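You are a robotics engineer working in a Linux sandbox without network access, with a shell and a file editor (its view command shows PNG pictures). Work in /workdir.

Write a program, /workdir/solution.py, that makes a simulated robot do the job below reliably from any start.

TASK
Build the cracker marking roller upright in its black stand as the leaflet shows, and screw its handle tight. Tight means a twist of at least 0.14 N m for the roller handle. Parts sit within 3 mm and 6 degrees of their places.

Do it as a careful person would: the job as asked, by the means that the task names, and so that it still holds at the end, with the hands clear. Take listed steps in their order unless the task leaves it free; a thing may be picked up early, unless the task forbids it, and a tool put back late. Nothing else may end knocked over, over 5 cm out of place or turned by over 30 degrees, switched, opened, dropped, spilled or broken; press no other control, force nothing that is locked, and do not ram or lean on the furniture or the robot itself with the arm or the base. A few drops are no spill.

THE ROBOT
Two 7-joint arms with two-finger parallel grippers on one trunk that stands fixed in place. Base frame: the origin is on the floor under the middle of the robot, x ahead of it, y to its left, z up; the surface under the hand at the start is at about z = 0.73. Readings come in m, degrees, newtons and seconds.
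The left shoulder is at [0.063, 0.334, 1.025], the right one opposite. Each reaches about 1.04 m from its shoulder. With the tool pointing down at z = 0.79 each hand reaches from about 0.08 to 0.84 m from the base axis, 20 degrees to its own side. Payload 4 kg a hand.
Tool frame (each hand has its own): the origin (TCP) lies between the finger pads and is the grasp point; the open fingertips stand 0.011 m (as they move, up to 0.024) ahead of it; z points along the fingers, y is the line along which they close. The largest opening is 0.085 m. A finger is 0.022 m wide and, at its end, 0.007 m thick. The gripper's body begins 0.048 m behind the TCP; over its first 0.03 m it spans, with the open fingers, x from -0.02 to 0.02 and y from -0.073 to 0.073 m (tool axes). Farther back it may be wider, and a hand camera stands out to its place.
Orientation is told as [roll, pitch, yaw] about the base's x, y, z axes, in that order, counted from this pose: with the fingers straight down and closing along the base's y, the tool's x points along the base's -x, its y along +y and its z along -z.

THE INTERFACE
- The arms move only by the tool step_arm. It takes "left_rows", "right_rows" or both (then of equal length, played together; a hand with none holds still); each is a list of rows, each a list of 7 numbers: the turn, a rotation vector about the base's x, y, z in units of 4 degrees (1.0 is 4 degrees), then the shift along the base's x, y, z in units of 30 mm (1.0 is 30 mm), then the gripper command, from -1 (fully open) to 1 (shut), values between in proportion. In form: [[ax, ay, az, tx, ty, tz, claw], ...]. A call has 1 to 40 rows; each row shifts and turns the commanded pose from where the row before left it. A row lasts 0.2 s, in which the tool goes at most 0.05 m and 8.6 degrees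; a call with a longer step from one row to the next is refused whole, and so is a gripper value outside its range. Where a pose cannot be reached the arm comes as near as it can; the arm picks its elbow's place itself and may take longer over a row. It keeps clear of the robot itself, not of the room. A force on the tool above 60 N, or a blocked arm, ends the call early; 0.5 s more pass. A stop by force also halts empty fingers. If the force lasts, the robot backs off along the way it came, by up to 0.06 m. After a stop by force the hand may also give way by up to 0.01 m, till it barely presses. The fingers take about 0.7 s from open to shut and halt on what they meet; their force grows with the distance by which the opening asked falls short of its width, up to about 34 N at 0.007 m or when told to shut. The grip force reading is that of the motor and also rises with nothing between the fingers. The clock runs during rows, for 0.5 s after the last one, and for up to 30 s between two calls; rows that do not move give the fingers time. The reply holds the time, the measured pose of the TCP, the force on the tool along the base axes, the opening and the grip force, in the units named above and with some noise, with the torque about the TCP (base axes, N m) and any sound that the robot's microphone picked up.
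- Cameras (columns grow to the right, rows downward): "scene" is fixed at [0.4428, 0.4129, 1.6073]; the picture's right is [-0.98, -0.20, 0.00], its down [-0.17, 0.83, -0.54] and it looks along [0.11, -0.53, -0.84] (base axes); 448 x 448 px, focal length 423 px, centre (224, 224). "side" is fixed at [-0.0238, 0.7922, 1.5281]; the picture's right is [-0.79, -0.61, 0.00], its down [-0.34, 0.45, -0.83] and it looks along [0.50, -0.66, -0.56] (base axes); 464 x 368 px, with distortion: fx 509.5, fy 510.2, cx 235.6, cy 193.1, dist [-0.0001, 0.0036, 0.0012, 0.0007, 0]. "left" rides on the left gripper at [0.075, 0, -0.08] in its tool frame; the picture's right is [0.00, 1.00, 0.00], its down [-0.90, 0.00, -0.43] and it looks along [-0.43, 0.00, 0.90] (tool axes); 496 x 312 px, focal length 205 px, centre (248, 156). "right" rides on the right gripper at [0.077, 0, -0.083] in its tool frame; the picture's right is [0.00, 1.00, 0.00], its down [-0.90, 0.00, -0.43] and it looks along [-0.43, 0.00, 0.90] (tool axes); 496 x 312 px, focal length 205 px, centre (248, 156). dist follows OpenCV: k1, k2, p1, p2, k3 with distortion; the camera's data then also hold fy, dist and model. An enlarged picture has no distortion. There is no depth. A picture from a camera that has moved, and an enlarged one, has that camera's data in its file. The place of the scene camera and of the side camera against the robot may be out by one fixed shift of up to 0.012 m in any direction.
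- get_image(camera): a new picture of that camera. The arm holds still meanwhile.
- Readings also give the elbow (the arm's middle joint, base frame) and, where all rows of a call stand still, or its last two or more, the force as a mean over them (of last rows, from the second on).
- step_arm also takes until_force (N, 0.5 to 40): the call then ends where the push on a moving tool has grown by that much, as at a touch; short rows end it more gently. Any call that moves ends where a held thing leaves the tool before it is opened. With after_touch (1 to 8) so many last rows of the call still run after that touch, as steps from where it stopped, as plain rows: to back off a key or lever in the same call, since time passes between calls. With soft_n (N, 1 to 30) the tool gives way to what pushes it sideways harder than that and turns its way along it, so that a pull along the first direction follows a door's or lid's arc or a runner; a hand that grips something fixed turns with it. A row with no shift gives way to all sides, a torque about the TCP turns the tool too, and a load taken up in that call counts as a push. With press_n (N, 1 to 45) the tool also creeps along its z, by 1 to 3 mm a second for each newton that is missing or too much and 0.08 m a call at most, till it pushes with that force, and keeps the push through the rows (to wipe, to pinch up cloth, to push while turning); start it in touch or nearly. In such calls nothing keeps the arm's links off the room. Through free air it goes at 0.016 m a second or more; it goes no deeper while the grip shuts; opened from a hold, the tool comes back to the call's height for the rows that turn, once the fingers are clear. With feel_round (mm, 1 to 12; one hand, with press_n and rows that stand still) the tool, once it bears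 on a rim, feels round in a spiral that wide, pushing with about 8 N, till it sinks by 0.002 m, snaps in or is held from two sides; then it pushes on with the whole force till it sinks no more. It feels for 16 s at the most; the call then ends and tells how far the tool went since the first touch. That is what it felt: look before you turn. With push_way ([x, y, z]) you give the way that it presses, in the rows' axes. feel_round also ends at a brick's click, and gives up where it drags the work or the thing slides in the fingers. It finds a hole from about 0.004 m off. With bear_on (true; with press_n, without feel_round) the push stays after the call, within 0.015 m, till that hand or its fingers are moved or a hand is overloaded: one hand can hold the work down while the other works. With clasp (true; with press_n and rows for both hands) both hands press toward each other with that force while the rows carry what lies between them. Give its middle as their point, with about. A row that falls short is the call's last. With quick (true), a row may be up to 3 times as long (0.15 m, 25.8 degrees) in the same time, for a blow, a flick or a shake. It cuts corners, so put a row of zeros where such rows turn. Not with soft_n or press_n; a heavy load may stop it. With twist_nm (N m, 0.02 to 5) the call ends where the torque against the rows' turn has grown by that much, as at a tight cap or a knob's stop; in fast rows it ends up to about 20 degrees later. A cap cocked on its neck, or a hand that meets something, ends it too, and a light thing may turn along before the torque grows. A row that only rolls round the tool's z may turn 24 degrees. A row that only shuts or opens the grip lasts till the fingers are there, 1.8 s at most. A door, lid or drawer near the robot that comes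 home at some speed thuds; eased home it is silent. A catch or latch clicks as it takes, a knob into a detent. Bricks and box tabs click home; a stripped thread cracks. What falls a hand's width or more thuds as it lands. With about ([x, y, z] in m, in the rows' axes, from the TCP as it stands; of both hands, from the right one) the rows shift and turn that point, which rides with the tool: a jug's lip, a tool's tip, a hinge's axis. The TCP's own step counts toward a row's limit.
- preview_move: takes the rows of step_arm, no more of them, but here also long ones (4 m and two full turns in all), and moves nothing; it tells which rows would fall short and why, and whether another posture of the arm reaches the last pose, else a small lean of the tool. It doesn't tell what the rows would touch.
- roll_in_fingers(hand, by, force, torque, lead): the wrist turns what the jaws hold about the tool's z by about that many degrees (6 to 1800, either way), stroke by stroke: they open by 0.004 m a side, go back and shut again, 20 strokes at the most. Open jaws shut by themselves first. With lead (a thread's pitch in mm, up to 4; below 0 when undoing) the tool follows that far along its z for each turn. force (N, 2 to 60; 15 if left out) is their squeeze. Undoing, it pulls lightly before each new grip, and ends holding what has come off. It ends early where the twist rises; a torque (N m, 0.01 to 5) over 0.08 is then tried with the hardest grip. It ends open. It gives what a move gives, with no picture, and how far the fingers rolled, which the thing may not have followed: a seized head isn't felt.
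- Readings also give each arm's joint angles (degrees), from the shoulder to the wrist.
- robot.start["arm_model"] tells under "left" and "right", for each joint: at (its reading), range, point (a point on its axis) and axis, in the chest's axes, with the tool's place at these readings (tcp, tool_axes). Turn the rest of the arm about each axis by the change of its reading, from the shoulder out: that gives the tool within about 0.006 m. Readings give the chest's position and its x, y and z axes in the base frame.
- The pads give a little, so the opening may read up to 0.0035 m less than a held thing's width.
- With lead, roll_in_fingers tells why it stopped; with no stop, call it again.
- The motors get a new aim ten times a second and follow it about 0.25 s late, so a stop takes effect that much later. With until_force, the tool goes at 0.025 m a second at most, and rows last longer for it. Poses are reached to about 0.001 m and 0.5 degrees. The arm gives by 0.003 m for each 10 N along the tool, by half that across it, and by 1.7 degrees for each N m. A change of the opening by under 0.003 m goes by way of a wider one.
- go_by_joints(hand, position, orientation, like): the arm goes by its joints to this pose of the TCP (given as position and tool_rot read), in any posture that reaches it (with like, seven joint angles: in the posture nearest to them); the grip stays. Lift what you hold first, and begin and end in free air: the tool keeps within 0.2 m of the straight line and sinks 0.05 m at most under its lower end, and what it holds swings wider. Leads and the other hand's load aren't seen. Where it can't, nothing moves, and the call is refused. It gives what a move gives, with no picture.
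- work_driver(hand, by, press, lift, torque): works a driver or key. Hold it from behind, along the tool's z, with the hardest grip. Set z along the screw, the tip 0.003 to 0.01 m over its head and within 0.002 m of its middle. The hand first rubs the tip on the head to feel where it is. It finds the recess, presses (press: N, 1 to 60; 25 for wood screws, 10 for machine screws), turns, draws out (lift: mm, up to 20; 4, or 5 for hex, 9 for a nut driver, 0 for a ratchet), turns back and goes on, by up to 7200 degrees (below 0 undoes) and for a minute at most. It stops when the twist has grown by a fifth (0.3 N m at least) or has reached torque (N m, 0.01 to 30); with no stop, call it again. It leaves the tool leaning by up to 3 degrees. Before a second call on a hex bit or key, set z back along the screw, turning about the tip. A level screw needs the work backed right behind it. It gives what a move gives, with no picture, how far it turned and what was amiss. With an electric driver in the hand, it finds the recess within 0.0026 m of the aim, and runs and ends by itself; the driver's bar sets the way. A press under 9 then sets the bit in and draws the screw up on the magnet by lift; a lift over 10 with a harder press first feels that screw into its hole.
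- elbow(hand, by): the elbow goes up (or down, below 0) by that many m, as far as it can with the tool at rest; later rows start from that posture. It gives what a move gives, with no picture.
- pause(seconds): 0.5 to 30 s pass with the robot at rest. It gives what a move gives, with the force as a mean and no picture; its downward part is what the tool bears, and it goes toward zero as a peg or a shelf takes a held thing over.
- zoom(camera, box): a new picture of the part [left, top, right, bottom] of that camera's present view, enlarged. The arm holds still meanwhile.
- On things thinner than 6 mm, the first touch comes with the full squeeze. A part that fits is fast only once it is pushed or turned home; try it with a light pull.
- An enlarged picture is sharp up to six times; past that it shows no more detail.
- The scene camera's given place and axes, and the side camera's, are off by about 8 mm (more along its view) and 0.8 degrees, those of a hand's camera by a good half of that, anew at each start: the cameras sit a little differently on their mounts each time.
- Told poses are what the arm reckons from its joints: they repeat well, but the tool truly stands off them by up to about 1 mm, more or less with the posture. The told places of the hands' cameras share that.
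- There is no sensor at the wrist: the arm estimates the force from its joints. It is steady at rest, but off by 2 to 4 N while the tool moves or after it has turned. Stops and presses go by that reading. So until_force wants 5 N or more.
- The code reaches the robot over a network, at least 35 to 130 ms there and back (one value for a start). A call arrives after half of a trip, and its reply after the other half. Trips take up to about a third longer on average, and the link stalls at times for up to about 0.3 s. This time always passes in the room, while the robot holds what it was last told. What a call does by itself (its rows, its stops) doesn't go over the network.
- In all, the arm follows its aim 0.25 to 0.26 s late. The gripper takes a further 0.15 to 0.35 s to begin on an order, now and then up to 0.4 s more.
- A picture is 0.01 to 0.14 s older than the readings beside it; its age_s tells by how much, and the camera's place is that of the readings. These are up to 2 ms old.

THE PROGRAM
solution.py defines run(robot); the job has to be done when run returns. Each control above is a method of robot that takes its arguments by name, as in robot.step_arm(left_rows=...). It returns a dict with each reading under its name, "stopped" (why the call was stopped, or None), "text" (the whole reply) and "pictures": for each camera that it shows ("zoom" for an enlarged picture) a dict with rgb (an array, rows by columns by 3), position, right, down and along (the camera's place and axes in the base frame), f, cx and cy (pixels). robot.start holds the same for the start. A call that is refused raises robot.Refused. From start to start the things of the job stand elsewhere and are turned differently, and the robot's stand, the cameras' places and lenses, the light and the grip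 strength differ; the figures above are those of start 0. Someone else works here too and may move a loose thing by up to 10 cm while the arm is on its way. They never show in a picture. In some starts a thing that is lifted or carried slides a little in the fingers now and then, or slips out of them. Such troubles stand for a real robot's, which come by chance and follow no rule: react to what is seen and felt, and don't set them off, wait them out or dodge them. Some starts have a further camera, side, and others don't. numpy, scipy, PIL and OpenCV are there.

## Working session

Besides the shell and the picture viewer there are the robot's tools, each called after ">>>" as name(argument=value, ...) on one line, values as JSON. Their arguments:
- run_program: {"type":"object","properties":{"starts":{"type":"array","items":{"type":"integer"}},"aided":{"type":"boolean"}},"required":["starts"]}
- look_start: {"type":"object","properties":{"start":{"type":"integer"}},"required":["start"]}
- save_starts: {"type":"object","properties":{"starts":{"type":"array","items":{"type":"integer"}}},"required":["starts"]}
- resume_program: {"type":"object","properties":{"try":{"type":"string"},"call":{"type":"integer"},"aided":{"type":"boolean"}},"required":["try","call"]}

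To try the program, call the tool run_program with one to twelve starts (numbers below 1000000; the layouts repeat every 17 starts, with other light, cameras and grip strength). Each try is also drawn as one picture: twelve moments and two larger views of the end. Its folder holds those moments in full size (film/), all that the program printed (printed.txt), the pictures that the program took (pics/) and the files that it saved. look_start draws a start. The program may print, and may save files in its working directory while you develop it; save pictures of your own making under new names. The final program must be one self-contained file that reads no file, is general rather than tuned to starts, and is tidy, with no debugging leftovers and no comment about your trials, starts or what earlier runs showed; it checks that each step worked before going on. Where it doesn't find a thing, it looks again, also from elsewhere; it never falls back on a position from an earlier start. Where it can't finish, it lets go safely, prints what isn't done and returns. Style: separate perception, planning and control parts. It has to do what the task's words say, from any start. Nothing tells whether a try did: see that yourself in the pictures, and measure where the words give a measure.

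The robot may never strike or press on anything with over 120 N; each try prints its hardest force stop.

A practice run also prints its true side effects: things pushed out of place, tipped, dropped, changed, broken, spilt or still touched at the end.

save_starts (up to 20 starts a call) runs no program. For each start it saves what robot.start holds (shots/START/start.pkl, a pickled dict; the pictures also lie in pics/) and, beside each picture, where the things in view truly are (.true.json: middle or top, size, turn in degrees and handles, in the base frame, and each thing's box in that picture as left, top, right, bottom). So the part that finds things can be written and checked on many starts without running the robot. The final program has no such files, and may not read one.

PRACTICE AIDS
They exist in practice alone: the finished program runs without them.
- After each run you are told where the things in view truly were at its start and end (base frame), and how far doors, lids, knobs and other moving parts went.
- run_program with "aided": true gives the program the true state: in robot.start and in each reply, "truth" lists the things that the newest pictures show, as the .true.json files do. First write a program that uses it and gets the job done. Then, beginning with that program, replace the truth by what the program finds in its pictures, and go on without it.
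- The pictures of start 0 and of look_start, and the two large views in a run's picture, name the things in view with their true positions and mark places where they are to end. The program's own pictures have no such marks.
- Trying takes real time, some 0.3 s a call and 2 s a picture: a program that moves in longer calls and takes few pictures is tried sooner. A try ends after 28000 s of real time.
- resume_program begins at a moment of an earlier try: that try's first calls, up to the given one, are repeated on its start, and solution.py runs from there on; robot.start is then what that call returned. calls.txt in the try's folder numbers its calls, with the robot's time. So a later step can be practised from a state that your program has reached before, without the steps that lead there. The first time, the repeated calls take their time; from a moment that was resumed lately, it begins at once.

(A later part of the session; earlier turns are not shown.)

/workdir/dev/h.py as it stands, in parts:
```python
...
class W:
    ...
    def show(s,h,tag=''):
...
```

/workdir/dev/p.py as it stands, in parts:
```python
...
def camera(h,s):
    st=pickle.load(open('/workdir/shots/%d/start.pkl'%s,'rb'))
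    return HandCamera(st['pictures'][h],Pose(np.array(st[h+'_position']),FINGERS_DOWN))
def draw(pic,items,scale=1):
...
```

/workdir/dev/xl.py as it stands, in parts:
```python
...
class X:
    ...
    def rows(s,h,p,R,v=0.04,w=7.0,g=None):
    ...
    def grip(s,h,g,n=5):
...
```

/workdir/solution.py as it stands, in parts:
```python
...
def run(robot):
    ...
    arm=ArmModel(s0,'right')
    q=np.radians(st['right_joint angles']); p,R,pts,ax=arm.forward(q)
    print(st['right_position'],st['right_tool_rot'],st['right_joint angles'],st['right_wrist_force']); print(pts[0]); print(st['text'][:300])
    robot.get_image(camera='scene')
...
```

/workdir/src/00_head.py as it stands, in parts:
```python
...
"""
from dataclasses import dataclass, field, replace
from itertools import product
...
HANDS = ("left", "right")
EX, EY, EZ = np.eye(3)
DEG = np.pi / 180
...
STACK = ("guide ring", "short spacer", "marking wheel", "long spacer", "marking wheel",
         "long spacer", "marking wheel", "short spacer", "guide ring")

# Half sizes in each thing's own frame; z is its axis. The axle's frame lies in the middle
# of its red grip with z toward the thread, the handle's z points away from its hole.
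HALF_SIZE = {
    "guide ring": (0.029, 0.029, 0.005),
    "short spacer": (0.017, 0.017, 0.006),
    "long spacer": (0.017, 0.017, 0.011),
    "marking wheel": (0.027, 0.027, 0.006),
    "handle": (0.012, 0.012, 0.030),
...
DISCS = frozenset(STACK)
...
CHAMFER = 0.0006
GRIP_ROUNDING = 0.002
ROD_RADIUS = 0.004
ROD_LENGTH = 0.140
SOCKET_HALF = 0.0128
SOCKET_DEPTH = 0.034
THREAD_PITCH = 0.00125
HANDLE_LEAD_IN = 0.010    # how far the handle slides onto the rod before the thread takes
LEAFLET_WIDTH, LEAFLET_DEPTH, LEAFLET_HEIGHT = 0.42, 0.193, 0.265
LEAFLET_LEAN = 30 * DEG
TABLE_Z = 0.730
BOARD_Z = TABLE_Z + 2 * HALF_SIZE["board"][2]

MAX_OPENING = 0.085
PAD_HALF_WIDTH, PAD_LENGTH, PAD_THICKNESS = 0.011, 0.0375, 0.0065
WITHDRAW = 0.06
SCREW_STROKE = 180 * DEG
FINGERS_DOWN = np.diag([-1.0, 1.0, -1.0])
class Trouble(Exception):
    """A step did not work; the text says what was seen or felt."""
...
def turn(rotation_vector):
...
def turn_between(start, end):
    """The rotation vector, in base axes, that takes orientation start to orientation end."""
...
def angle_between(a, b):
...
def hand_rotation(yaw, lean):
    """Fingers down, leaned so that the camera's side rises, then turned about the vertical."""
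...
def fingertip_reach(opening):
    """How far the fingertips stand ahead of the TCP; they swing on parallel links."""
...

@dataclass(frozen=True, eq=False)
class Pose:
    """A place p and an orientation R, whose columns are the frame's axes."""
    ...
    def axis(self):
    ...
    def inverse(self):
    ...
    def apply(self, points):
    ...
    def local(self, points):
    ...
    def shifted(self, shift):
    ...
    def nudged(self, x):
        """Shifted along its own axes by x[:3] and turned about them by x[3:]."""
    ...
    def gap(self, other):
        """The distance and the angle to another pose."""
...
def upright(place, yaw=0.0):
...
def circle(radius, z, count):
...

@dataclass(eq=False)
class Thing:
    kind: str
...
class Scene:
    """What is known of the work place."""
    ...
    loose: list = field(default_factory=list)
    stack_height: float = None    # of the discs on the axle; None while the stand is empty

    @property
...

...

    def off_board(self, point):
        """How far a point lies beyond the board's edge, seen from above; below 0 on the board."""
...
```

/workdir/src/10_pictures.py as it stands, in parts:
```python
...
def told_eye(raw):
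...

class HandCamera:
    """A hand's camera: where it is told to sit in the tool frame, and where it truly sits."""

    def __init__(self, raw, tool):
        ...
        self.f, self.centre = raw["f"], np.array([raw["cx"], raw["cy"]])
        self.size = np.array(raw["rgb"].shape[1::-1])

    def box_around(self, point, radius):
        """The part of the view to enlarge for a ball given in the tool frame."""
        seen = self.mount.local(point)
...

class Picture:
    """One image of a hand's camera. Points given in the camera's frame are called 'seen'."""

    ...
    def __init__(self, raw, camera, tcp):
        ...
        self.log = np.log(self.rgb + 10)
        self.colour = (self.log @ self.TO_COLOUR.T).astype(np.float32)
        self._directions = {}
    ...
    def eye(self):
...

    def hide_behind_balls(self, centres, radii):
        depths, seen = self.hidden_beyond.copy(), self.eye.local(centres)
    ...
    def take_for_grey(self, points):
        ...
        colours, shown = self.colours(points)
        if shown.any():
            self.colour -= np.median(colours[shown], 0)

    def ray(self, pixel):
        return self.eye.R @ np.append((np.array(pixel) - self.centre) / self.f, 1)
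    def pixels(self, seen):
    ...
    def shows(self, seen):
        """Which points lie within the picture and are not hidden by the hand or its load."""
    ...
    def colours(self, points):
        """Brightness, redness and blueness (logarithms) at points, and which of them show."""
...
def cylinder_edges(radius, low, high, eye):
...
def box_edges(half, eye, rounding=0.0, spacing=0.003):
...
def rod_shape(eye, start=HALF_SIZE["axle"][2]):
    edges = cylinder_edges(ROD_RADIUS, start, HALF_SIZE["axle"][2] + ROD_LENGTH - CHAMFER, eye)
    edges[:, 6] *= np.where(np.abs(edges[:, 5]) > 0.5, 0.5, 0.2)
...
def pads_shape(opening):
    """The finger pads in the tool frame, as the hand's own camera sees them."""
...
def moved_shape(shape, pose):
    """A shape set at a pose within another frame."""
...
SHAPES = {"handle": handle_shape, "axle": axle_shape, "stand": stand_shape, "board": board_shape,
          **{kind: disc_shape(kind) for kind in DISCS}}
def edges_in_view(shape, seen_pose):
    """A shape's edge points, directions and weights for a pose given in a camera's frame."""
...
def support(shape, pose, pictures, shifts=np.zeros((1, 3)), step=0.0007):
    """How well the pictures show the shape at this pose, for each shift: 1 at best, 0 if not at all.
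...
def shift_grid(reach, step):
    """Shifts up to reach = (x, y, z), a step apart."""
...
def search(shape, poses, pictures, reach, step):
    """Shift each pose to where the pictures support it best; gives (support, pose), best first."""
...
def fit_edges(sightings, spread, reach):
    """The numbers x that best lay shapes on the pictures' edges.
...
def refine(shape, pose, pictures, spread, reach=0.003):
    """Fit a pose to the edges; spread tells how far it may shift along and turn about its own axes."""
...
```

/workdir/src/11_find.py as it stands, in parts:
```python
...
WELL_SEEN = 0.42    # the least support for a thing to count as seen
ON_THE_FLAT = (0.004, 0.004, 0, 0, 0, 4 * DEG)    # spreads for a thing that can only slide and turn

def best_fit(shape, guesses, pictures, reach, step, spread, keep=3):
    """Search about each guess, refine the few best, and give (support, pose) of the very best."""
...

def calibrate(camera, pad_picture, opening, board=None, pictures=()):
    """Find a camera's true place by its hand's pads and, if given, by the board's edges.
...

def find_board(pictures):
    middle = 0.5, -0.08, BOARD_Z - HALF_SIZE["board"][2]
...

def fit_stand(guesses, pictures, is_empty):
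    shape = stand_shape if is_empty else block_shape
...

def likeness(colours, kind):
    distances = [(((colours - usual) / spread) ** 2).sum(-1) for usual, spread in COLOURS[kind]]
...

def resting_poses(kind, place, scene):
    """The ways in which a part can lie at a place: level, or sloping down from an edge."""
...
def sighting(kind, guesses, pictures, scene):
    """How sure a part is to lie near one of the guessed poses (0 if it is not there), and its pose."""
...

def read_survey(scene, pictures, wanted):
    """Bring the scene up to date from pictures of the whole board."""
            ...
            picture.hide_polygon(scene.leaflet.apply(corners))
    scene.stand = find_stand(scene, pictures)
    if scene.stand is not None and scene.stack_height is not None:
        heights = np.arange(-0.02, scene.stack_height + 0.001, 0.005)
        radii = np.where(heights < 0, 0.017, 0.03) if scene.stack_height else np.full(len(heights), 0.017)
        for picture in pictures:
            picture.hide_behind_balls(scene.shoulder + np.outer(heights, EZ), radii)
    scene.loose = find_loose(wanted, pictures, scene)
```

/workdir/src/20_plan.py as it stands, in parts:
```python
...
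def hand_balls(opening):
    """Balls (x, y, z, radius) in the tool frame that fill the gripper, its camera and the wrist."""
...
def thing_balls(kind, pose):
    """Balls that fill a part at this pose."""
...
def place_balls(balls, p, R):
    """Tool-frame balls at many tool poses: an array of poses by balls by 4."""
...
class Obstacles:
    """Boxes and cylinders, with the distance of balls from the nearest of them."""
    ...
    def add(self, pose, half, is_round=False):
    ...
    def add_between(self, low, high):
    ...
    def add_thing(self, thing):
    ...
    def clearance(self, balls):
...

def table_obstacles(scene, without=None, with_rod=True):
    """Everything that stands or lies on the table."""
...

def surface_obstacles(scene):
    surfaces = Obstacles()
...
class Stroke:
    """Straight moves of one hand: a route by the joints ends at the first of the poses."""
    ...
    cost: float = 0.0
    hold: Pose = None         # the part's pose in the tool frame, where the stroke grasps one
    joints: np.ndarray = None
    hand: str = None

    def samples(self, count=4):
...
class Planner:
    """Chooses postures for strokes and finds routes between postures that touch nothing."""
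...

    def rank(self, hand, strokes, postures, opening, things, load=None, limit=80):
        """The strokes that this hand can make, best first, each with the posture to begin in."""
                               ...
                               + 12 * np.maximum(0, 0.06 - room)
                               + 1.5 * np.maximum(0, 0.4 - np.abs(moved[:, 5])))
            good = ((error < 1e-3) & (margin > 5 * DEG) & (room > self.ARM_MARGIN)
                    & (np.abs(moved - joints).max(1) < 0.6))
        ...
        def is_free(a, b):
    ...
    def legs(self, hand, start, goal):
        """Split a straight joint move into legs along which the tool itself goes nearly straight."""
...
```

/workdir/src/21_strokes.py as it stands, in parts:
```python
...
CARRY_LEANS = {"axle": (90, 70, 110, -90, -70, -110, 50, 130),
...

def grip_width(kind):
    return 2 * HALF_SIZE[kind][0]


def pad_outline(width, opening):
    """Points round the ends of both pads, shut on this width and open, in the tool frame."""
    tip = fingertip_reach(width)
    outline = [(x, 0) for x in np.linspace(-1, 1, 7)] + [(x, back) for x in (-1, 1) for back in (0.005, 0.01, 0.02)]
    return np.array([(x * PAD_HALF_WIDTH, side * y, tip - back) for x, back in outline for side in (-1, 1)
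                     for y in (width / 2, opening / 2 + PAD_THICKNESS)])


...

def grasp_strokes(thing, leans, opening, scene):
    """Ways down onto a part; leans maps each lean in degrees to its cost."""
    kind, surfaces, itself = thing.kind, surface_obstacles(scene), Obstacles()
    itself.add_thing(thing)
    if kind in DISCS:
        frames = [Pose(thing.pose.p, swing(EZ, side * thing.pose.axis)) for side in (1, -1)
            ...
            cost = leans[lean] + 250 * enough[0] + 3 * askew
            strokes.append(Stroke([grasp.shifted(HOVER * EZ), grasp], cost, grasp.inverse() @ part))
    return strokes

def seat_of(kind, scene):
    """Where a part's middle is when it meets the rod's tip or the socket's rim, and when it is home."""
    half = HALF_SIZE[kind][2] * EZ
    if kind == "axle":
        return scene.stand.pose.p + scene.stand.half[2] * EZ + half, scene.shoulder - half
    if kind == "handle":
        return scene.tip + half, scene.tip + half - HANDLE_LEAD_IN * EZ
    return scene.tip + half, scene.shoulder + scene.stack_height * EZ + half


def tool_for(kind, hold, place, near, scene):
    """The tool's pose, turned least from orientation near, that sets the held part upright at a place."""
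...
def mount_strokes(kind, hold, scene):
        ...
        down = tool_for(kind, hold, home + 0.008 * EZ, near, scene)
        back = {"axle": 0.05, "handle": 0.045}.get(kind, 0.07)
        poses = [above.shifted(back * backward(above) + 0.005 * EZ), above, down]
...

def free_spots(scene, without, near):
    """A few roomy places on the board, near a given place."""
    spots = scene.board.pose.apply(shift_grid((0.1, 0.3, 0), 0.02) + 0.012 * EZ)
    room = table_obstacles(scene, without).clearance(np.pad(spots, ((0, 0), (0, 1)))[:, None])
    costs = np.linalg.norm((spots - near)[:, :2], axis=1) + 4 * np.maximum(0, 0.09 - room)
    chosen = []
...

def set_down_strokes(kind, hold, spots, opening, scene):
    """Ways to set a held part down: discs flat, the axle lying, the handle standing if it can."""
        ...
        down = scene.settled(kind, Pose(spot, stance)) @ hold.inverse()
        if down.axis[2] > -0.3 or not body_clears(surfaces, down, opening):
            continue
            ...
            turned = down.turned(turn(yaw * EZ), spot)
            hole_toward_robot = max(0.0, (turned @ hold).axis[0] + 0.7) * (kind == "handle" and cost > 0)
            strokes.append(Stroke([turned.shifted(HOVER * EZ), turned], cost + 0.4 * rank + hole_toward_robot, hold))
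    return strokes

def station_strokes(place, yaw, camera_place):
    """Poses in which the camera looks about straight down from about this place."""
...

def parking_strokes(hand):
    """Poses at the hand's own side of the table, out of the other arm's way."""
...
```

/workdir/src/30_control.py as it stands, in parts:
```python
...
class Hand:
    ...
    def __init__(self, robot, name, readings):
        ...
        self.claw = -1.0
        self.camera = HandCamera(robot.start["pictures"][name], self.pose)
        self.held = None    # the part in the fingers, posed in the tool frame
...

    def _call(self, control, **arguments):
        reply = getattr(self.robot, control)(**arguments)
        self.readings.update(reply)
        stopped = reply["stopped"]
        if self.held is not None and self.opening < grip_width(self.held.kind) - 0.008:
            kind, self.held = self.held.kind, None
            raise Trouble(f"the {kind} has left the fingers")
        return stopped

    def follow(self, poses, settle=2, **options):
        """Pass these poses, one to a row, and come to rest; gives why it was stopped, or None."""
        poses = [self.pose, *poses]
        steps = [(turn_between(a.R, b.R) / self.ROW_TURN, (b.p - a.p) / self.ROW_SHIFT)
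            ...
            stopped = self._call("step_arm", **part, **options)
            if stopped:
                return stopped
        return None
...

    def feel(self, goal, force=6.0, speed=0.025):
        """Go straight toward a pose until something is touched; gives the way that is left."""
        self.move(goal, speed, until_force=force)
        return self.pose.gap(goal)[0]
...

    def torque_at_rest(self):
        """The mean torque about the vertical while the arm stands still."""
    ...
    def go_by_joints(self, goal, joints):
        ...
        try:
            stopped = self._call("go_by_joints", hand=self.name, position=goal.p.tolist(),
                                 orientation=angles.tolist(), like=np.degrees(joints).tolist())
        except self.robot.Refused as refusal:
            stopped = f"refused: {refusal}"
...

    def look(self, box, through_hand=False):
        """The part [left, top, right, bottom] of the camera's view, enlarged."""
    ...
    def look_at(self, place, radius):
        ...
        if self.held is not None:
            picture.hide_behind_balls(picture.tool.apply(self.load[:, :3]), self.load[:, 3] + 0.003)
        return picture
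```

```bash
cd /workdir && python3 - <<'EOF'
def sub(f,a,b,n=1):
    s=open(f).read(); assert s.count(a)>=1,(f,a); open(f,'w').write(s.replace(a,b) if n==0 else s.replace(a,b,n))
def between(f,a,b,new):
    s=open(f).read(); i=s.index(a); j=s.index(b,i) if b else len(s); open(f,'w').write(s[:i]+new+s[j:])

between('src/00_head.py','    stack_height: float = None','    def off_board','''    mounted: list = field(default_factory=list)    # the kinds of the parts in the stand, in order
    axle: Pose = None    # of the axle in the socket, or where it is to be

    def place_stand(self, pose):
        self.stand = Thing("stand", pose)
        self.axle = pose.shifted((HALF_SIZE["stand"][2] - SOCKET_DEPTH + HALF_SIZE["axle"][2]) * EZ)

    @property
    def stack_height(self):
        return sum(2 * HALF_SIZE[kind][2] for kind in self.mounted if kind in DISCS)

    def on_rod(self, height):
        """The point of the seated axle's axis at this height above its grip."""
        return self.axle.apply((HALF_SIZE["axle"][2] + height) * EZ)

''')
sub('src/00_head.py','''HALF_SIZE = {''','''HALF_SIZE = {''')
sub('src/00_head.py','''"short spacer", "guide ring")
''','''"short spacer", "guide ring")
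STEPS = ("axle", *STACK, "handle")
''')
sub('src/00_head.py','''LEAFLET_WIDTH,''','''HANDLE_TURNS = 4          # from there to its seat
LEAFLET_WIDTH,''')
sub('src/00_head.py','ROD_LENGTH = 0.140\n','ROD_LENGTH = 0.140\nROD_CHAMFER = 0.001\n')
sub('src/00_head.py','from dataclasses','from copy import copy\nfrom dataclasses')

f='src/10_pictures.py'
sub(f,'''class HandCamera:
    """A hand's camera: where it is told to sit in the tool frame, and where it truly sits."""
''','''class Camera:
    """A camera: where it is told to sit in its tool's frame, where it truly sits, and its tint."""
''')
sub(f,'''        self.size = np.array(raw["rgb"].shape[1::-1])

    def box''','''        self.size = np.array(raw["rgb"].shape[1::-1])
        self.grey = np.zeros(3, np.float32)

    def box''')
sub(f,'"""One image of a hand\'s camera.','"""One image of a camera.')
sub(f,"self.colour = (self.log @ self.TO_COLOUR.T).astype(np.float32)","self.colour = (self.log @ self.TO_COLOUR.T).astype(np.float32) - camera.grey")
sub(f,'''    def hide_behind_balls''','''    def in_tool_frame(self):
        """The same picture for poses that are given in the tool frame."""
        picture = copy(self)
        picture.tool = Pose(np.zeros(3))
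        return picture

    def hide_behind_balls''')
sub(f,'''        if shown.any():
            self.colour -= np.median(colours[shown], 0)
''','''        if shown.any():
            self.colour -= np.median(colours[shown], 0)
            self.camera.grey = (self.log[0, 0] @ self.TO_COLOUR.T - self.colour[0, 0]).astype(np.float32)
''')
sub(f,"HALF_SIZE[\"axle\"][2] + ROD_LENGTH - CHAMFER, eye)","HALF_SIZE[\"axle\"][2] + ROD_LENGTH - ROD_CHAMFER, eye)")

f='src/11_find.py'
between(f,'def calibrate','def find_board','''def calibrate(camera, pad_pictures, opening, board=None, pictures=()):
    """Find a camera's true place by its hand's pads and, if given, by the board's edges.

    Gives whether the pads are seen.
    """
    pads, tool = pads_shape(opening), Pose(np.zeros(3))
    pad_pictures = [picture.in_tool_frame() for picture in pad_pictures]
    if board is None:
        camera.mount = camera.told_mount
        _, found = search(pads, [tool], pad_pictures, (0.016, 0.014, 0.016), 0.002)[0]
        camera.mount = camera.mount.shifted(-found.p)

    def sightings(x):
        from_tool = camera.mount.nudged(x[:6]).inverse()
        return [(picture, pads, from_tool) for picture in pad_pictures] + [
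            (picture, board_shape, from_tool @ picture.tool.inverse() @ board.pose.nudged(x[6:]))
            for picture in pictures]

    spread = [0.003] * 3 + [0.8 * DEG] * 3 + [0.008, 0.008, 0.0003, 0, 0, 1 * DEG]
    for reach in (0.006 if pictures else 0.002, 0.002):
        camera.mount = camera.mount.nudged(fit_edges(sightings, spread, reach)[:6])
    return support(pads, tool, pad_pictures)[0] > WELL_SEEN


''')
between(f,'def fit_stand','def likeness','''def fit_stand(guesses, pictures, scene):
    """The stand's pose near one of the guesses, or None."""
    guesses = [pose.nudged([0, 0, 0, 0, 0, yaw * DEG]) for pose in guesses for yaw in (-5, 0, 5)]
    shape = block_shape if scene.mounted else stand_shape
    score, pose = best_fit(shape, guesses, pictures, (0.012, 0.012, 0), 0.002, ON_THE_FLAT)
    return pose if score > 0.3 else None


def find_stand(scene, pictures):
    rise = scene.board.half[2] + HALF_SIZE["stand"][2]
    places = scene.board.pose.apply(shift_grid((0.2, 0.4, 0), 0.1) + rise * EZ)
    guesses = [upright(place, yaw * DEG) for place in places for yaw in range(0, 90, 15)]
    rough = search(block_shape if scene.mounted else stand_shape, guesses, pictures, (0.05, 0.05, 0), 0.01)
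    return fit_stand([pose for _, pose in rough[:10]], pictures, scene)


''')
between(f,'    scene.stand = find_stand','    scene.loose = find','''    stand = find_stand(scene, pictures)
    if stand is None:
        raise Trouble("the stand is not to be seen")
    scene.place_stand(stand)
    if scene.mounted:
        heights = np.arange(-0.02, scene.stack_height + 0.001, 0.005)
        radii = np.where((heights < 0) | (scene.stack_height == 0), 0.017, 0.03)
        for picture in pictures:
            picture.hide_behind_balls(np.array([scene.on_rod(height) for height in heights]), radii)
''')

open('src/12_close.py','w').write('''def see_again(thing, picture, scene):
    """A loose part as a close picture shows it, or None if it is not where it was."""
    guesses = [thing.pose, *resting_poses(thing.kind, thing.pose.p, scene)]
    score, pose = sighting(thing.kind, guesses, [picture], scene)
    if not score:
        return None
    if thing.kind == "axle":
        pose = refine(axle_shape, pose, [picture], (0.0005,) * 3 + (1 * DEG, 1 * DEG, 0), 0.0015)
    elif pose.axis @ thing.pose.axis < 0:
        pose = pose.nudged([0, 0, 0, np.pi, 0, 0])
    return replace(thing, pose=pose)


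def with_hole_found(handle, picture):
    """The handle posed with its hole at the right end, by the end face that the picture shows."""
    side = np.sign(handle.pose.local(picture.eye.p)[2])
    middle, around = (np.median(picture.colours(handle.pose.apply(circle(r, side * handle.half[2], 16)))[0][:, 0])
                      for r in (0.0025, 0.008))
    shows_hole = around - middle > 0.3
    pose = handle.pose if shows_hole == (side < 0) else handle.pose.nudged([0, 0, 0, np.pi, 0, 0])
    return Thing("handle", pose, hole_known=True)


def see_held(part, picture):
    """The part between the pads as the picture shows it, posed in the tool frame, or None."""
    pictures, shape = [picture.in_tool_frame()], SHAPES[part.kind]
    pinch = (fingertip_reach(grip_width(part.kind)) - 0.008) * EZ
    spread = 0.002, 0.0005, 0.002, 2 * DEG, 4 * DEG, 0 if part.kind in DISCS else 1 * DEG
    best = WELL_SEEN, None
    for reach, step, pitches in ((0.006, 0.001, range(-9, 10, 3)), (0.02, 0.002, range(-60, 61, 5))):
        guesses = [part.pose.turned(turn(pitch * DEG * EY), pinch) for pitch in pitches]
        score, pose = best_fit(shape, guesses, pictures, (reach, 0, reach), step, spread)
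        if score > best[0]:
            best = score, replace(part, pose=pose)
        if best[0] > 0.65:
            break
    return best[1]


def top_shape(kind):
    """What shows of the newest part in the stand, in its own frame."""
    if kind != "axle":
        return SHAPES[kind]
    radius, _, half = HALF_SIZE["axle"]
    sunk = SOCKET_DEPTH / 2
    return moved_shape(lambda eye: box_edges((radius, radius, half - sunk), eye, GRIP_ROUNDING), Pose(sunk * EZ))


def stack_shape(scene):
    """The bare rod and the newest part under it, in the frame of the seated axle."""
    kind, end = scene.mounted[-1], HALF_SIZE["axle"][2] + ROD_LENGTH
    top = HALF_SIZE["axle"][2] + scene.stack_height
    newest = moved_shape(top_shape(kind), Pose((top - HALF_SIZE[kind][2]) * EZ))

    def edges(eye):
        tip = cylinder_edges(ROD_RADIUS, end - 0.012, end - ROD_CHAMFER, eye)
        tip = tip[tip[:, 2] > end - 0.0119]
        return np.vstack([newest(eye) * [1, 1, 1, 1, 1, 1, 0.4], rod_shape(eye, top), tip, tip])
    return edges


def see_seat(scene, picture):
    """Bring the stand and the axle in it up to date from a close picture; gives whether they show."""
    stand = fit_stand([scene.stand.pose], [picture], scene)
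    if stand is None:
        return False
    scene.place_stand(stand)
    if scene.mounted:
        spread = 0.001, 0.001, 0.0003, 0.5 * DEG, 0.5 * DEG, 2 * DEG * (len(scene.mounted) == 1)
        guesses = [scene.axle.nudged([0, 0, 0, x * DEG, y * DEG, 0]) for x, y in product((-1, 0, 1), repeat=2)]
        score, axle = best_fit(stack_shape(scene), guesses, [picture], (0.003, 0.003, 0), 0.001, spread)
        if score < 0.3:
            return False
        scene.axle = axle
    return True


def is_in_place(kind, pose, picture):
    """Whether the picture shows a part in the stand at this pose."""
    spread = 0.001, 0.001, 0.001, 1 * DEG, 1 * DEG, 0 if kind in DISCS else 3 * DEG
    turns = range(0, 90, 6) if kind == "handle" else (0,)
    guesses = [pose.nudged([0, 0, 0, 0, 0, yaw * DEG]) for yaw in turns]
    score, seen = best_fit(top_shape(kind), guesses, [picture], (0.002, 0.002, 0), 0.001, spread)
    return score > WELL_SEEN and abs(seen.p[2] - pose.p[2]) < 0.003 and angle_between(seen.axis, EZ) < 5 * DEG


''')

f='src/20_plan.py'
between(f,'def table_obstacles','def surface_obstacles','''def table_obstacles(scene, without=None):
    """Everything that stands or lies on the table."""
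    things = Obstacles()
    for thing in scene.loose:
        if thing is not without:
            things.add_thing(thing)
    if scene.leaflet is not None:
        slant = LEAFLET_HEIGHT / np.cos(LEAFLET_LEAN)
        face = scene.leaflet @ Pose(np.zeros(3), turn(LEAFLET_LEAN * EY))
        things.add(face @ Pose(np.array([0.05, 0, slant / 2])),
                   (0.05, LEAFLET_WIDTH / 2 + 0.015, slant / 2 + 0.005))
    elif scene.board is not None:
        things.add_between((scene.board.pose.p[0] + 0.22, -2, 0), (2, 2, TABLE_Z + LEAFLET_HEIGHT))
    if scene.stand is not None:
        things.add_thing(scene.stand)
    if scene.mounted:
        shoulder = Pose(scene.on_rod(0), scene.axle.R)
        radius = HALF_SIZE["guide ring" if scene.stack_height else "long spacer"][0]
        things.add(shoulder, (ROD_RADIUS, ROD_RADIUS, ROD_LENGTH + 0.002), True)
        things.add(shoulder.shifted(-0.02 * EZ), (radius, radius, 0.02 + scene.stack_height), True)
    if "handle" in scene.mounted:
        things.add(Pose(scene.on_rod(ROD_LENGTH)), (0.017, 0.017, 0.05), True)
    return things


''')
sub(f,"+ 1.5 * np.maximum(0, 0.4 - np.abs(moved[:, 5])))","+ 1.5 * np.maximum(0, 0.4 - np.abs(moved[:, 5]))\n                               + 0.4 * np.maximum(0, np.abs(moved[:, 6]) - 100 * DEG))")
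sub(f,'''    hold: Pose = None         # the part's pose in the tool frame, where the stroke grasps one
''','''    hold: Pose = None    # the part's pose in the tool frame, where the stroke grasps one
    lean: int = None     # of the hand against that part's axis, in degrees
''')
sub(f,"load=None, limit=80","load=None, limit=120")

f='src/21_strokes.py'
between(f,'def grip_width','def pad_outline','')
sub('src/00_head.py','@dataclass(frozen=True, eq=False)\nclass Pose','''def grip_width(kind):
    return 2 * HALF_SIZE[kind][0]


def open_width(kind):
    """The opening with which the fingers go round a part."""
    return grip_width(kind) + 0.02


@dataclass(frozen=True, eq=False)
class Pose''')
sub(f,'def grasp_strokes(thing, leans, opening, scene):','def grasp_strokes(thing, leans, scene):')
sub(f,"    kind, surfaces, itself = thing.kind, surface_obstacles(scene), Obstacles()\n","    kind, surfaces, itself = thing.kind, surface_obstacles(scene), Obstacles()\n    opening = open_width(kind)\n")
sub(f,"cost, grasp.inverse() @ part))","cost, grasp.inverse() @ part, lean))")
between(f,'def seat_of','def tool_for','''def seat_of(kind, scene):
    """Where a part's middle is when it meets the rod's tip or the socket's rim, and when it is down."""
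    half = HALF_SIZE[kind][2]
    if kind == "axle":
        return scene.axle.p + SOCKET_DEPTH * EZ, scene.axle.p
    below = ROD_LENGTH - HANDLE_LEAD_IN if kind == "handle" else scene.stack_height
    return scene.on_rod(ROD_LENGTH + half), scene.on_rod(below + half)


''')
sub(f,'{"axle": 0.05, "handle": 0.045}','{"axle": 0.08, "handle": 0.045}')
sub(f,'def set_down_strokes(kind, hold, spots, opening, scene):','def set_down_strokes(kind, hold, spots, scene):')
sub(f,'not body_clears(surfaces, down, opening)','not body_clears(surfaces, down, open_width(kind))')
sub(f,"            hole_toward_robot = max","            top_turned_away = max")
sub(f,"0.4 * rank + hole_toward_robot","0.4 * rank + top_turned_away")
between(f,'def station_strokes','def parking_strokes','''def view_strokes(target, sight, camera, yaws, leans, play=0.03):
    """Poses in which the target lies at about sight in the camera's frame; angles in degrees.

    The earlier yaws and leans are the better ones.
    """
    strokes = []
    for shift, (y, yaw), (k, lean) in product(shift_grid((play,) * 3, play), enumerate(yaws), enumerate(leans)):
        R = hand_rotation(yaw * DEG, lean * DEG)
        cost = 0.35 * np.abs(shift).sum() / play + 0.15 * y + 0.25 * k
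        strokes.append(Stroke([Pose(target + shift - R @ camera.mount.apply(sight), R)], cost))
    return strokes


''')

f='src/30_control.py'
sub(f,'HandCamera(','Camera(')
between(f,'    def _call','    def follow','''    def _call(self, control, **arguments):
        try:
            reply = getattr(self.robot, control)(**arguments)
        except self.robot.Refused as refusal:
            raise Trouble(f"the robot refused a move of the {self.name} arm ({refusal})") from refusal
        self.readings.update(reply)
        if self.held is not None and self.opening < grip_width(self.held.kind) - 0.008:
            kind, self.held = self.held.kind, None
            raise Trouble(f"the {kind} has left the fingers")
        return reply["stopped"]

''')
between(f,'        try:\n            stopped = self._call("go_by_joints"','        if stopped:\n            raise Trouble(f"the {self.name} arm did not','''        stopped = self._call("go_by_joints", hand=self.name, position=goal.p.tolist(),
                             orientation=angles.tolist(), like=np.degrees(joints).tolist())
''')
between(f,'    def feel','    def rest','''    def feel(self, goal, force=6.0):
        """Go straight toward a pose until something is in the way; gives the way that is left.

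        The force reading wavers, so only a second stop at the same place counts as a touch.
        """
        left = self.pose.gap(goal)[0]
        for _ in range(6):
            stopped = self.move(goal, 0.025, until_force=force)
            before, left = left, self.pose.gap(goal)[0]
            if not stopped or left < 0.003 or before - left < 0.004:
                break
        return left

''')
sub(f,'''    def torque_at_rest''','''    def grip(self, part):
        """Shut the fingers on a part, given in the tool frame, and make sure of its width."""
        self.set_opening(0)
        if not -0.005 < self.opening - grip_width(part.kind) < 0.003:
            raise Trouble(f"the fingers shut to {self.opening:.3f} m, which is not the {part.kind}")
        self.held = part

    def torque_at_rest''')
sub(f,'''            picture.hide_behind_balls(picture.tool.apply(self.load[:, :3]), self.load[:, 3] + 0.003)
        return picture
''','''            picture.hide_behind_balls(picture.tool.apply(self.load[:, :3]), self.load[:, 3] + 0.003)
        return picture
''')
between(f,'    def look(self',None,'''    def look(self, box, past_hand=True, past_load=True):
        """The part [left, top, right, bottom] of the camera's view, enlarged.

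        What the hand or its load hides is left out, unless they are themselves to be seen.
        """
        raw = self.robot.zoom(camera=self.name, box=[int(v) for v in box])["pictures"]["zoom"]
        picture = Picture(raw, self.camera, self.pose.p)
        hiding = [hand_balls(self.opening)] if past_hand else []
        if past_load and self.held is not None:
            hiding.append(self.load + (0, 0, 0, 0.003))
        for balls in hiding:
            picture.hide_behind_balls(picture.tool.apply(balls[:, :3]), balls[:, 3])
        return picture

    def look_at(self, places, radius, **options):
        """An enlarged picture of balls of this radius round places in the room."""
        return self.look(self.camera.box_around(self.pose.local(places), radius), **options)


''')
between('src/10_pictures.py','    def box_around','class Picture','''    def box_around(self, points, radius):
        """The part of the view to enlarge for balls round points given in the tool frame."""
        seen = self.mount.local(np.atleast_2d(points))
        middles = self.centre + self.f * seen[:, :2] / seen[:, 2:]
        radii = (self.f * np.array(radius) * np.linalg.norm(seen, axis=1) / seen[:, 2] ** 2)[:, None]
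        low, high = (middles - radii).min(0).clip(0), (middles + radii).max(0).clip(None, self.size)
        half = np.clip(((high - low) / 2 / self.size).max(), 0.085, 0.5) * self.size
        middle = np.clip((low + high) / 2, half, self.size - half)
        return np.round([*(middle - half), *(middle + half)])


''')
sub('dev/p.py','HandCamera','Camera',0)
EOF
cat > src/40_job.py <<'EOF'
# ======================================================================================
# The job
# ======================================================================================

class Builder:
    """Takes the leaflet's steps in their order, and looks or feels whether each one worked."""

    ATTEMPTS = 7
    PADS_BOX, SURVEY_BOX = (0.26, 0.56, 0.74, 0.93), (1 / 6, 0, 5 / 6, 2 / 3)    # shares of the view
    SOFT_GRIP = grip_width("handle") - 0.0025
    TIGHT = 0.24    # N m as felt; well over the 0.14 asked for, since the reading wavers

    def __init__(self, robot):
        self.robot, self.scene = robot, Scene()
        self.planner = Planner(robot.start, self.scene)
        readings = dict(robot.start)
        self.hands = {name: Hand(robot, name, readings) for name in HANDS}
        self.parking = {}    # the posture in which each arm waits
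        self.done = 0        # how many of the steps

    # ---- Getting about ----

    @property
    def postures(self):
        return {name: hand.joints for name, hand in self.hands.items()}

    @property
    def holder(self):
        return next((hand for hand in self.hands.values() if hand.held is not None), None)

    def rank(self, hand, strokes, opening, without=None, load=None):
        """The strokes that a hand can make while the other arm is parked, best first."""
        postures = {**self.postures, **self.parking, hand.name: hand.joints}
        return self.planner.rank(hand.name, strokes, postures, opening, table_obstacles(self.scene, without), load)

    def follow_route(self, hand, strokes):
        """Go to the beginning of the best stroke to which there is a free route; gives that stroke."""
        arm = self.planner.arms[hand.name]
        for stroke in strokes[:4]:
            route = self.planner.route(hand.name, stroke.joints, self.postures, hand.opening, hand.load)
            if route is not None:
                for posture in route:
                    for leg in self.planner.legs(hand.name, hand.joints, posture):
                        hand.go_by_joints(arm.pose(leg), leg)
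                hand.reach(stroke.poses[0])
                return stroke
        raise Trouble(f"there is no free way for the {hand.name} arm")

    def park(self, hand):
        if hand.name not in self.parking or np.abs(hand.joints - self.parking[hand.name]).max() > 5 * DEG:
            strokes = self.planner.rank(hand.name, parking_strokes(hand.name), self.postures, hand.opening,
                                        table_obstacles(self.scene), hand.load)
            self.follow_route(hand, strokes)
            self.parking[hand.name] = hand.joints

    def travel(self, hand, strokes):
        """Park the other arm, then go to the beginning of the best stroke; gives that stroke."""
        for other in self.hands.values():
            if other is not hand:
                self.park(other)
        return self.follow_route(hand, strokes)

    def go_and_view(self, hand, target, sight, yaws, leans, play):
        strokes = view_strokes(target, sight, hand.camera, yaws, leans, play)
        self.travel(hand, self.rank(hand, strokes, hand.opening, load=hand.load))

    # ---- Looking ----

    def board_from_afar(self):
        """Roughly where the board's middle is, by the fixed camera; else a place ahead of the robot."""
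        height, width, _ = self.robot.start["pictures"]["scene"]["rgb"].shape
        raw = self.robot.zoom(camera="scene", box=[0, 0, width, height])["pictures"]["zoom"]
        board = find_board([Picture(raw, Camera(raw, Pose(np.zeros(3))), np.zeros(3))])
        return AHEAD if board is None else board.pose.p

    def look_over_board(self, middle):
        """Two pictures, turned against each other, from each hand over its half; also of its pads."""
        views, pads = {name: [] for name in HANDS}, {name: [] for name in HANDS}
        for (name, hand), side in zip(self.hands.items(), (1, -1)):
            size = np.tile(hand.camera.size, 2)
            for shift, yaws in (((0.035, side * 0.2, 0), (180, 168, 192)),
                                ((0.01, side * 0.19, 0), 180 + side * np.array([90, -90, 65, -65]))):
                self.go_and_view(hand, middle + shift, (0, -0.1, 0.44), yaws, (25, 18), 0.03)
                if self.scene.board is None:
                    pads[name].append(hand.look(size * self.PADS_BOX, past_hand=False))
                views[name].append(hand.look(size * self.SURVEY_BOX))
        return views, pads

    def calibrate_cameras(self, views, pads):
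        """Find the board, and with its help where the hands' cameras truly sit."""
        pictures = sum(views.values(), [])
        for name, hand in self.hands.items():
            if not calibrate(hand.camera, pads[name], hand.opening):
                raise Trouble(f"the {name} camera does not show its pads")
        for _ in range(2):
            board = find_board(pictures)
            if board is None:
                raise Trouble("the board is not to be seen")
            for name, hand in self.hands.items():
                calibrate(hand.camera, pads[name], hand.opening, board, views[name])
        self.scene.board = find_board(pictures)

    def survey(self):
        """Find the stand and the loose parts; look again from elsewhere while some are missing."""
        wanted = STEPS[len(self.scene.mounted) + (self.holder is not None):]
        for again in range(3):
            first = self.scene.board is None
            middle = self.board_from_afar() if first else self.scene.board.pose.p
            stray = self.planner.random.uniform(-0.05, 0.05, 3) * (1, 1, 0.5) * (again > 0)
            views, pads = self.look_over_board(middle + stray)
            if first:
                self.calibrate_cameras(views, pads)
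            read_survey(self.scene, sum(views.values(), []), wanted)
            if len(self.scene.loose) == len(wanted):
                break

    def update(self, thing, seen):
        self.scene.loose[self.scene.loose.index(thing)] = seen
        return seen

    def look_closely(self, hand, thing):
        """The loose part as the hand above it sees it."""
        picture = hand.look_at(thing.pose.p, 0.08 if thing.kind == "axle" else 0.055)
        seen = see_again(thing, picture, self.scene)
        if seen is None:
            raise Trouble(f"the {thing.kind} is no longer where it was")
        if seen.kind == "handle" and (not seen.hole_known or abs(seen.pose.axis[2]) > 0.7):
            seen = with_hole_found(seen, picture)
        return self.update(thing, seen)

    def find_hole(self, handle):
        """Look at an end of the lying handle to tell which one has the hole."""
        bearing = np.degrees(np.arctan2(handle.pose.axis[1], handle.pose.axis[0]))
        yaws = bearing + np.array([0, 180, 25, -25, 205, 155])
        options = []
        for hand in self.hands.values():
            strokes = view_strokes(handle.pose.p, (0, 0, 0.21), hand.camera, yaws, (-20, -10, 65), 0.015)
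            options += self.rank(hand, strokes, hand.opening)[:4]
        hand, strokes = self.best_hand(options, "see the handle's end")
        self.travel(hand, strokes)
        return self.look_closely(hand, handle)

    def look_into_hand(self, hand):
        part = hand.held
        places = hand.pose.apply(part.pose.apply(np.outer((0, 0.05 * (part.kind == "axle")), EZ)))
        seen = see_held(part, hand.look_at(places, np.hypot(*part.half[1:]) + 0.012, past_load=False))
        if seen is None:
            raise Trouble(f"the {part.kind} is not to be seen between the fingers")
        hand.held = seen

    def look_at_seat(self, hand):
        scene = self.scene
        top = scene.on_rod(ROD_LENGTH) if scene.mounted else scene.stand.pose.p
        if not see_seat(scene, hand.look_at([scene.stand.pose.p, top], (0.085, 0.015))):
            raise Trouble("the stand is no longer where it was")

    def confirm(self, hand, kind, place):
        """Make sure by sight that the newest part is in its place, if need be from other sides."""
        for yaws in (None, (180, 150, 210, 120, 240), (90, 270, 60, 300, 135, 225)):
            if yaws is not None:
                self.go_and_view(hand, place, (0, 0, 0.26), yaws, (55, -5), 0.02)
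            if is_in_place(kind, Pose(place, self.scene.axle.R), hand.look_at(place, 0.05)):
                return
        raise Trouble(f"the {kind} is not to be seen in its place")

    # ---- Choosing ----

    def best_hand(self, options, purpose):
        """The hand with the best of these ranked strokes, and its own strokes."""
        if not options:
            raise Trouble(f"neither hand can {purpose}")
        options = sorted(options, key=lambda stroke: stroke.cost)
        return self.hands[options[0].hand], [stroke for stroke in options if stroke.hand == options[0].hand]

    def rank_mounts(self, hand, kind, hold):
        return self.rank(hand, mount_strokes(kind, hold, self.scene), open_width(kind))

    def rank_set_downs(self, hand, kind, hold, spots, without=None):
        strokes = set_down_strokes(kind, hold, spots, self.scene)
        return self.rank(hand, strokes, open_width(kind), without, thing_balls(kind, hold))

    def rank_grasps(self, things, leans):
        """Grasps of any of these parts, as (stroke, part); leans holds each hand's leans and their costs."""
        return {stroke: thing for thing in things for name, hand in self.hands.items() for stroke in
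                self.rank(hand, grasp_strokes(thing, leans[name], self.scene), open_width(thing.kind), thing)[:4]}

    def mounting_leans(self, kind):
        """For each hand, the leans with which it could mount this kind of part, and their costs."""
        leans = {name: {} for name in HANDS}
        for (name, hand), (k, lean) in product(self.hands.items(), enumerate(MOUNT_LEANS[kind])):
            for stroke in self.rank_mounts(hand, kind, hand_on_part(kind, lean * DEG).inverse())[:1]:
                leans[name][lean] = stroke.cost + 0.1 * k
        return leans

    def carrying_leans(self, thing, spots):
        """For each hand, the leans with which it could set a part down on a spot, and their costs."""
        leans = {name: {} for name in HANDS}
        holds = {stroke.lean: stroke.hold for stroke in
                 grasp_strokes(thing, dict.fromkeys(CARRY_LEANS[thing.kind], 0), self.scene)}
        for (name, hand), lean in product(self.hands.items(), holds):
            for stroke in self.rank_set_downs(hand, thing.kind, holds[lean], spots, thing)[:1]:
                leans[name][lean] = stroke.cost
        return leans

    # ---- Handling ----

    def pick_up(self, grasps):
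        """Lift a part by the best of these grasps; gives the hand, or None if it has to be planned anew."""
        hand, strokes = self.best_hand(list(grasps), "grasp the part")
        kind = grasps[strokes[0]].kind
        hand.set_opening(open_width(kind))
        planned = self.travel(hand, strokes)
        before = grasps[planned]
        thing = self.look_closely(hand, before)
        stroke = min(grasp_strokes(thing, {planned.lean: 0}, self.scene), default=None,
                     key=lambda stroke: stroke.poses[0].gap(hand.pose)[1])
        if stroke is None or stroke.poses[0].gap(hand.pose)[1] > 20 * DEG or not is_free(stroke, thing, self.scene):
            return None
        hover, grasp = stroke.poses
        hand.reach(hover, within=0.001)
        try:
            if hand.feel(grasp) > 0.003:
                raise Trouble(f"the fingers met something on their way down to the {kind}")
            hand.grip(replace(thing, pose=stroke.hold))
            self.scene.loose.remove(thing)
        except Trouble:
            hand.set_opening(open_width(kind))
            raise
        finally:
            hand.move(hover)
        self.look_into_hand(hand)
        return hand

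    def set_down(self, hand, spots=None):
        kind = hand.held.kind
        spots = spots or free_spots(self.scene, None)
        stroke = self.travel(hand, self.rank_set_downs(hand, kind, hand.held.pose, spots))
        hover, down = stroke.poses
        hand.feel(down.shifted(-0.004 * EZ))
        self.scene.loose.append(replace(hand.held, pose=hand.pose @ hand.held.pose))
        hand.set_opening(open_width(kind))
        hand.reach(hover)

    def move_aside(self, things):
        """Bring the first of these parts that can be grasped to a roomy spot."""
        for thing in things:
            spots = free_spots(self.scene, None)
            grasps = self.rank_grasps([thing], self.carrying_leans(thing, spots))
            if grasps:
                hand = self.pick_up(grasps)
                if hand is not None:
                    self.set_down(hand, spots)
                return
        raise Trouble(f"neither hand can grasp the {things[0].kind}")

    def fetch(self, kind):
        """Take a part in such a way that it can be mounted, moving it or its neighbours first if need be."""
        for _ in range(6):
            things = [thing for thing in self.scene.loose if thing.kind == kind]
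            if not things:
                raise Trouble(f"no {kind} is to be seen")
            if kind == "handle" and not things[0].hole_known and abs(things[0].pose.axis[2]) < 0.7:
                things = [self.find_hole(things[0])]
            grasps = self.rank_grasps(things, self.mounting_leans(kind))
            if grasps:
                hand = self.pick_up(grasps)
                if hand is not None:
                    return hand
            else:
                near = sorted(self.scene.loose, key=lambda other: other.pose.gap(things[0].pose)[0])
                self.move_aside(things + [other for other in near[1:3] if other not in things])
        raise Trouble(f"the {kind} could not be taken so that it can be mounted")

    def lower_into_place(self, hand):
        """Lower the held part into the socket or down the rod; gives whether it went in."""
        kind, scene = hand.held.kind, self.scene
        meets, home = seat_of(kind, scene)

        def tool(place):
            return tool_for(kind, hand.held.pose, place, hand.pose.R, scene)

        hand.reach(tool(meets + 0.015 * EZ))
        self.look_into_hand(hand)
        hand.reach(tool(meets + 0.015 * EZ))
        above = tool(meets + 0.005 * EZ)
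        hand.reach(above, 0.03, within=0.0004)
        beyond = -0.001 if kind in DISCS else 0.002
        if hand.feel(tool(home - beyond * EZ)) - beyond < (0.004 if kind == "handle" else 0.007):
            return True
        hand.reach(above.shifted(0.012 * EZ), 0.04)
        return False

    def offer(self, hand):
        """Bring the held part down to its seat, looking anew each time that it does not go in."""
        kind = hand.held.kind
        strokes = self.rank_mounts(hand, kind, hand.held.pose)
        for _ in range(3 if strokes else 0):
            self.travel(hand, strokes)
            self.look_at_seat(hand)
            if self.lower_into_place(hand):
                return
            first = strokes[0].poses[0]
            strokes = [stroke for stroke in self.rank_mounts(hand, kind, hand.held.pose)
                       if stroke.poses[0].gap(first)[1] > 25 * DEG] or strokes
        self.set_down(hand)
        raise Trouble(f"the {kind} did not go in as it was held")

    def felt_twist(self, hand):
        """The twist that the gripped handle bears: how much torque goes when the fingers open."""
        gripped = hand.torque_at_rest()
        hand.set_opening(open_width("handle"))
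        return gripped - hand.torque_at_rest()

    def screw_tight(self, hand):
        """Turn the handle, which rests on the thread, in half turns until it is tight; gives the twist."""
        middle = (hand.pose @ hand.held.pose).p
        start, turned, step = hand.pose.shifted(0.001 * EZ), 0, 30 * DEG
        hand.held = None

        def tool(angle):
            sunk = THREAD_PITCH * min(turned / (2 * np.pi), HANDLE_TURNS)
            return start.turned(turn(-angle * EZ), middle).shifted(-sunk * EZ)

        while turned < (HANDLE_TURNS + 3) * 2 * np.pi:
            hand.set_opening(self.SOFT_GRIP)
            slack, angle = hand.opening, 0
            while angle < SCREW_STROKE - 3 * DEG:
                stopped = hand.move(tool(min(angle + step, SCREW_STROKE)), twist_nm=0.2)
                now = -turn_between(tool(angle).R, hand.pose.R)[2]
                angle, turned = angle + now, turned + max(now, 1 * DEG)
                if stopped or hand.opening > slack + 0.0007:
                    twist = self.felt_twist(hand)
                    if twist > self.TIGHT:
                        return twist
                    hand.set_opening(self.SOFT_GRIP)
            hand.set_opening(open_width("handle"))
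            hand.move(tool(SCREW_STROKE / 2), settle=0)
            hand.move(tool(0))
        raise Trouble("the handle turns without getting tight")

    def mount(self, kind):
        hand = self.holder or self.fetch(kind)
        self.offer(hand)
        _, place = seat_of(kind, self.scene)
        self.scene.mounted.append(kind)
        try:
            try:
                if kind == "handle":
                    print(f"The handle bears a twist of {self.screw_tight(hand):.2f} N m.")
                    place = place - HANDLE_TURNS * THREAD_PITCH * EZ
            finally:
                hand.set_opening(open_width(kind))
                hand.reach(hand.pose.shifted(-WITHDRAW * hand.pose.axis))
            self.confirm(hand, kind, place)
        except Trouble:
            self.scene.mounted.pop()
            raise

    def build(self):
        """Mount the parts in their order; after a trouble, look over everything and try again."""
        attempts, is_current = 0, False
        while len(self.scene.mounted) < len(STEPS):
            kind = STEPS[len(self.scene.mounted)]
            try:
                if not is_current:
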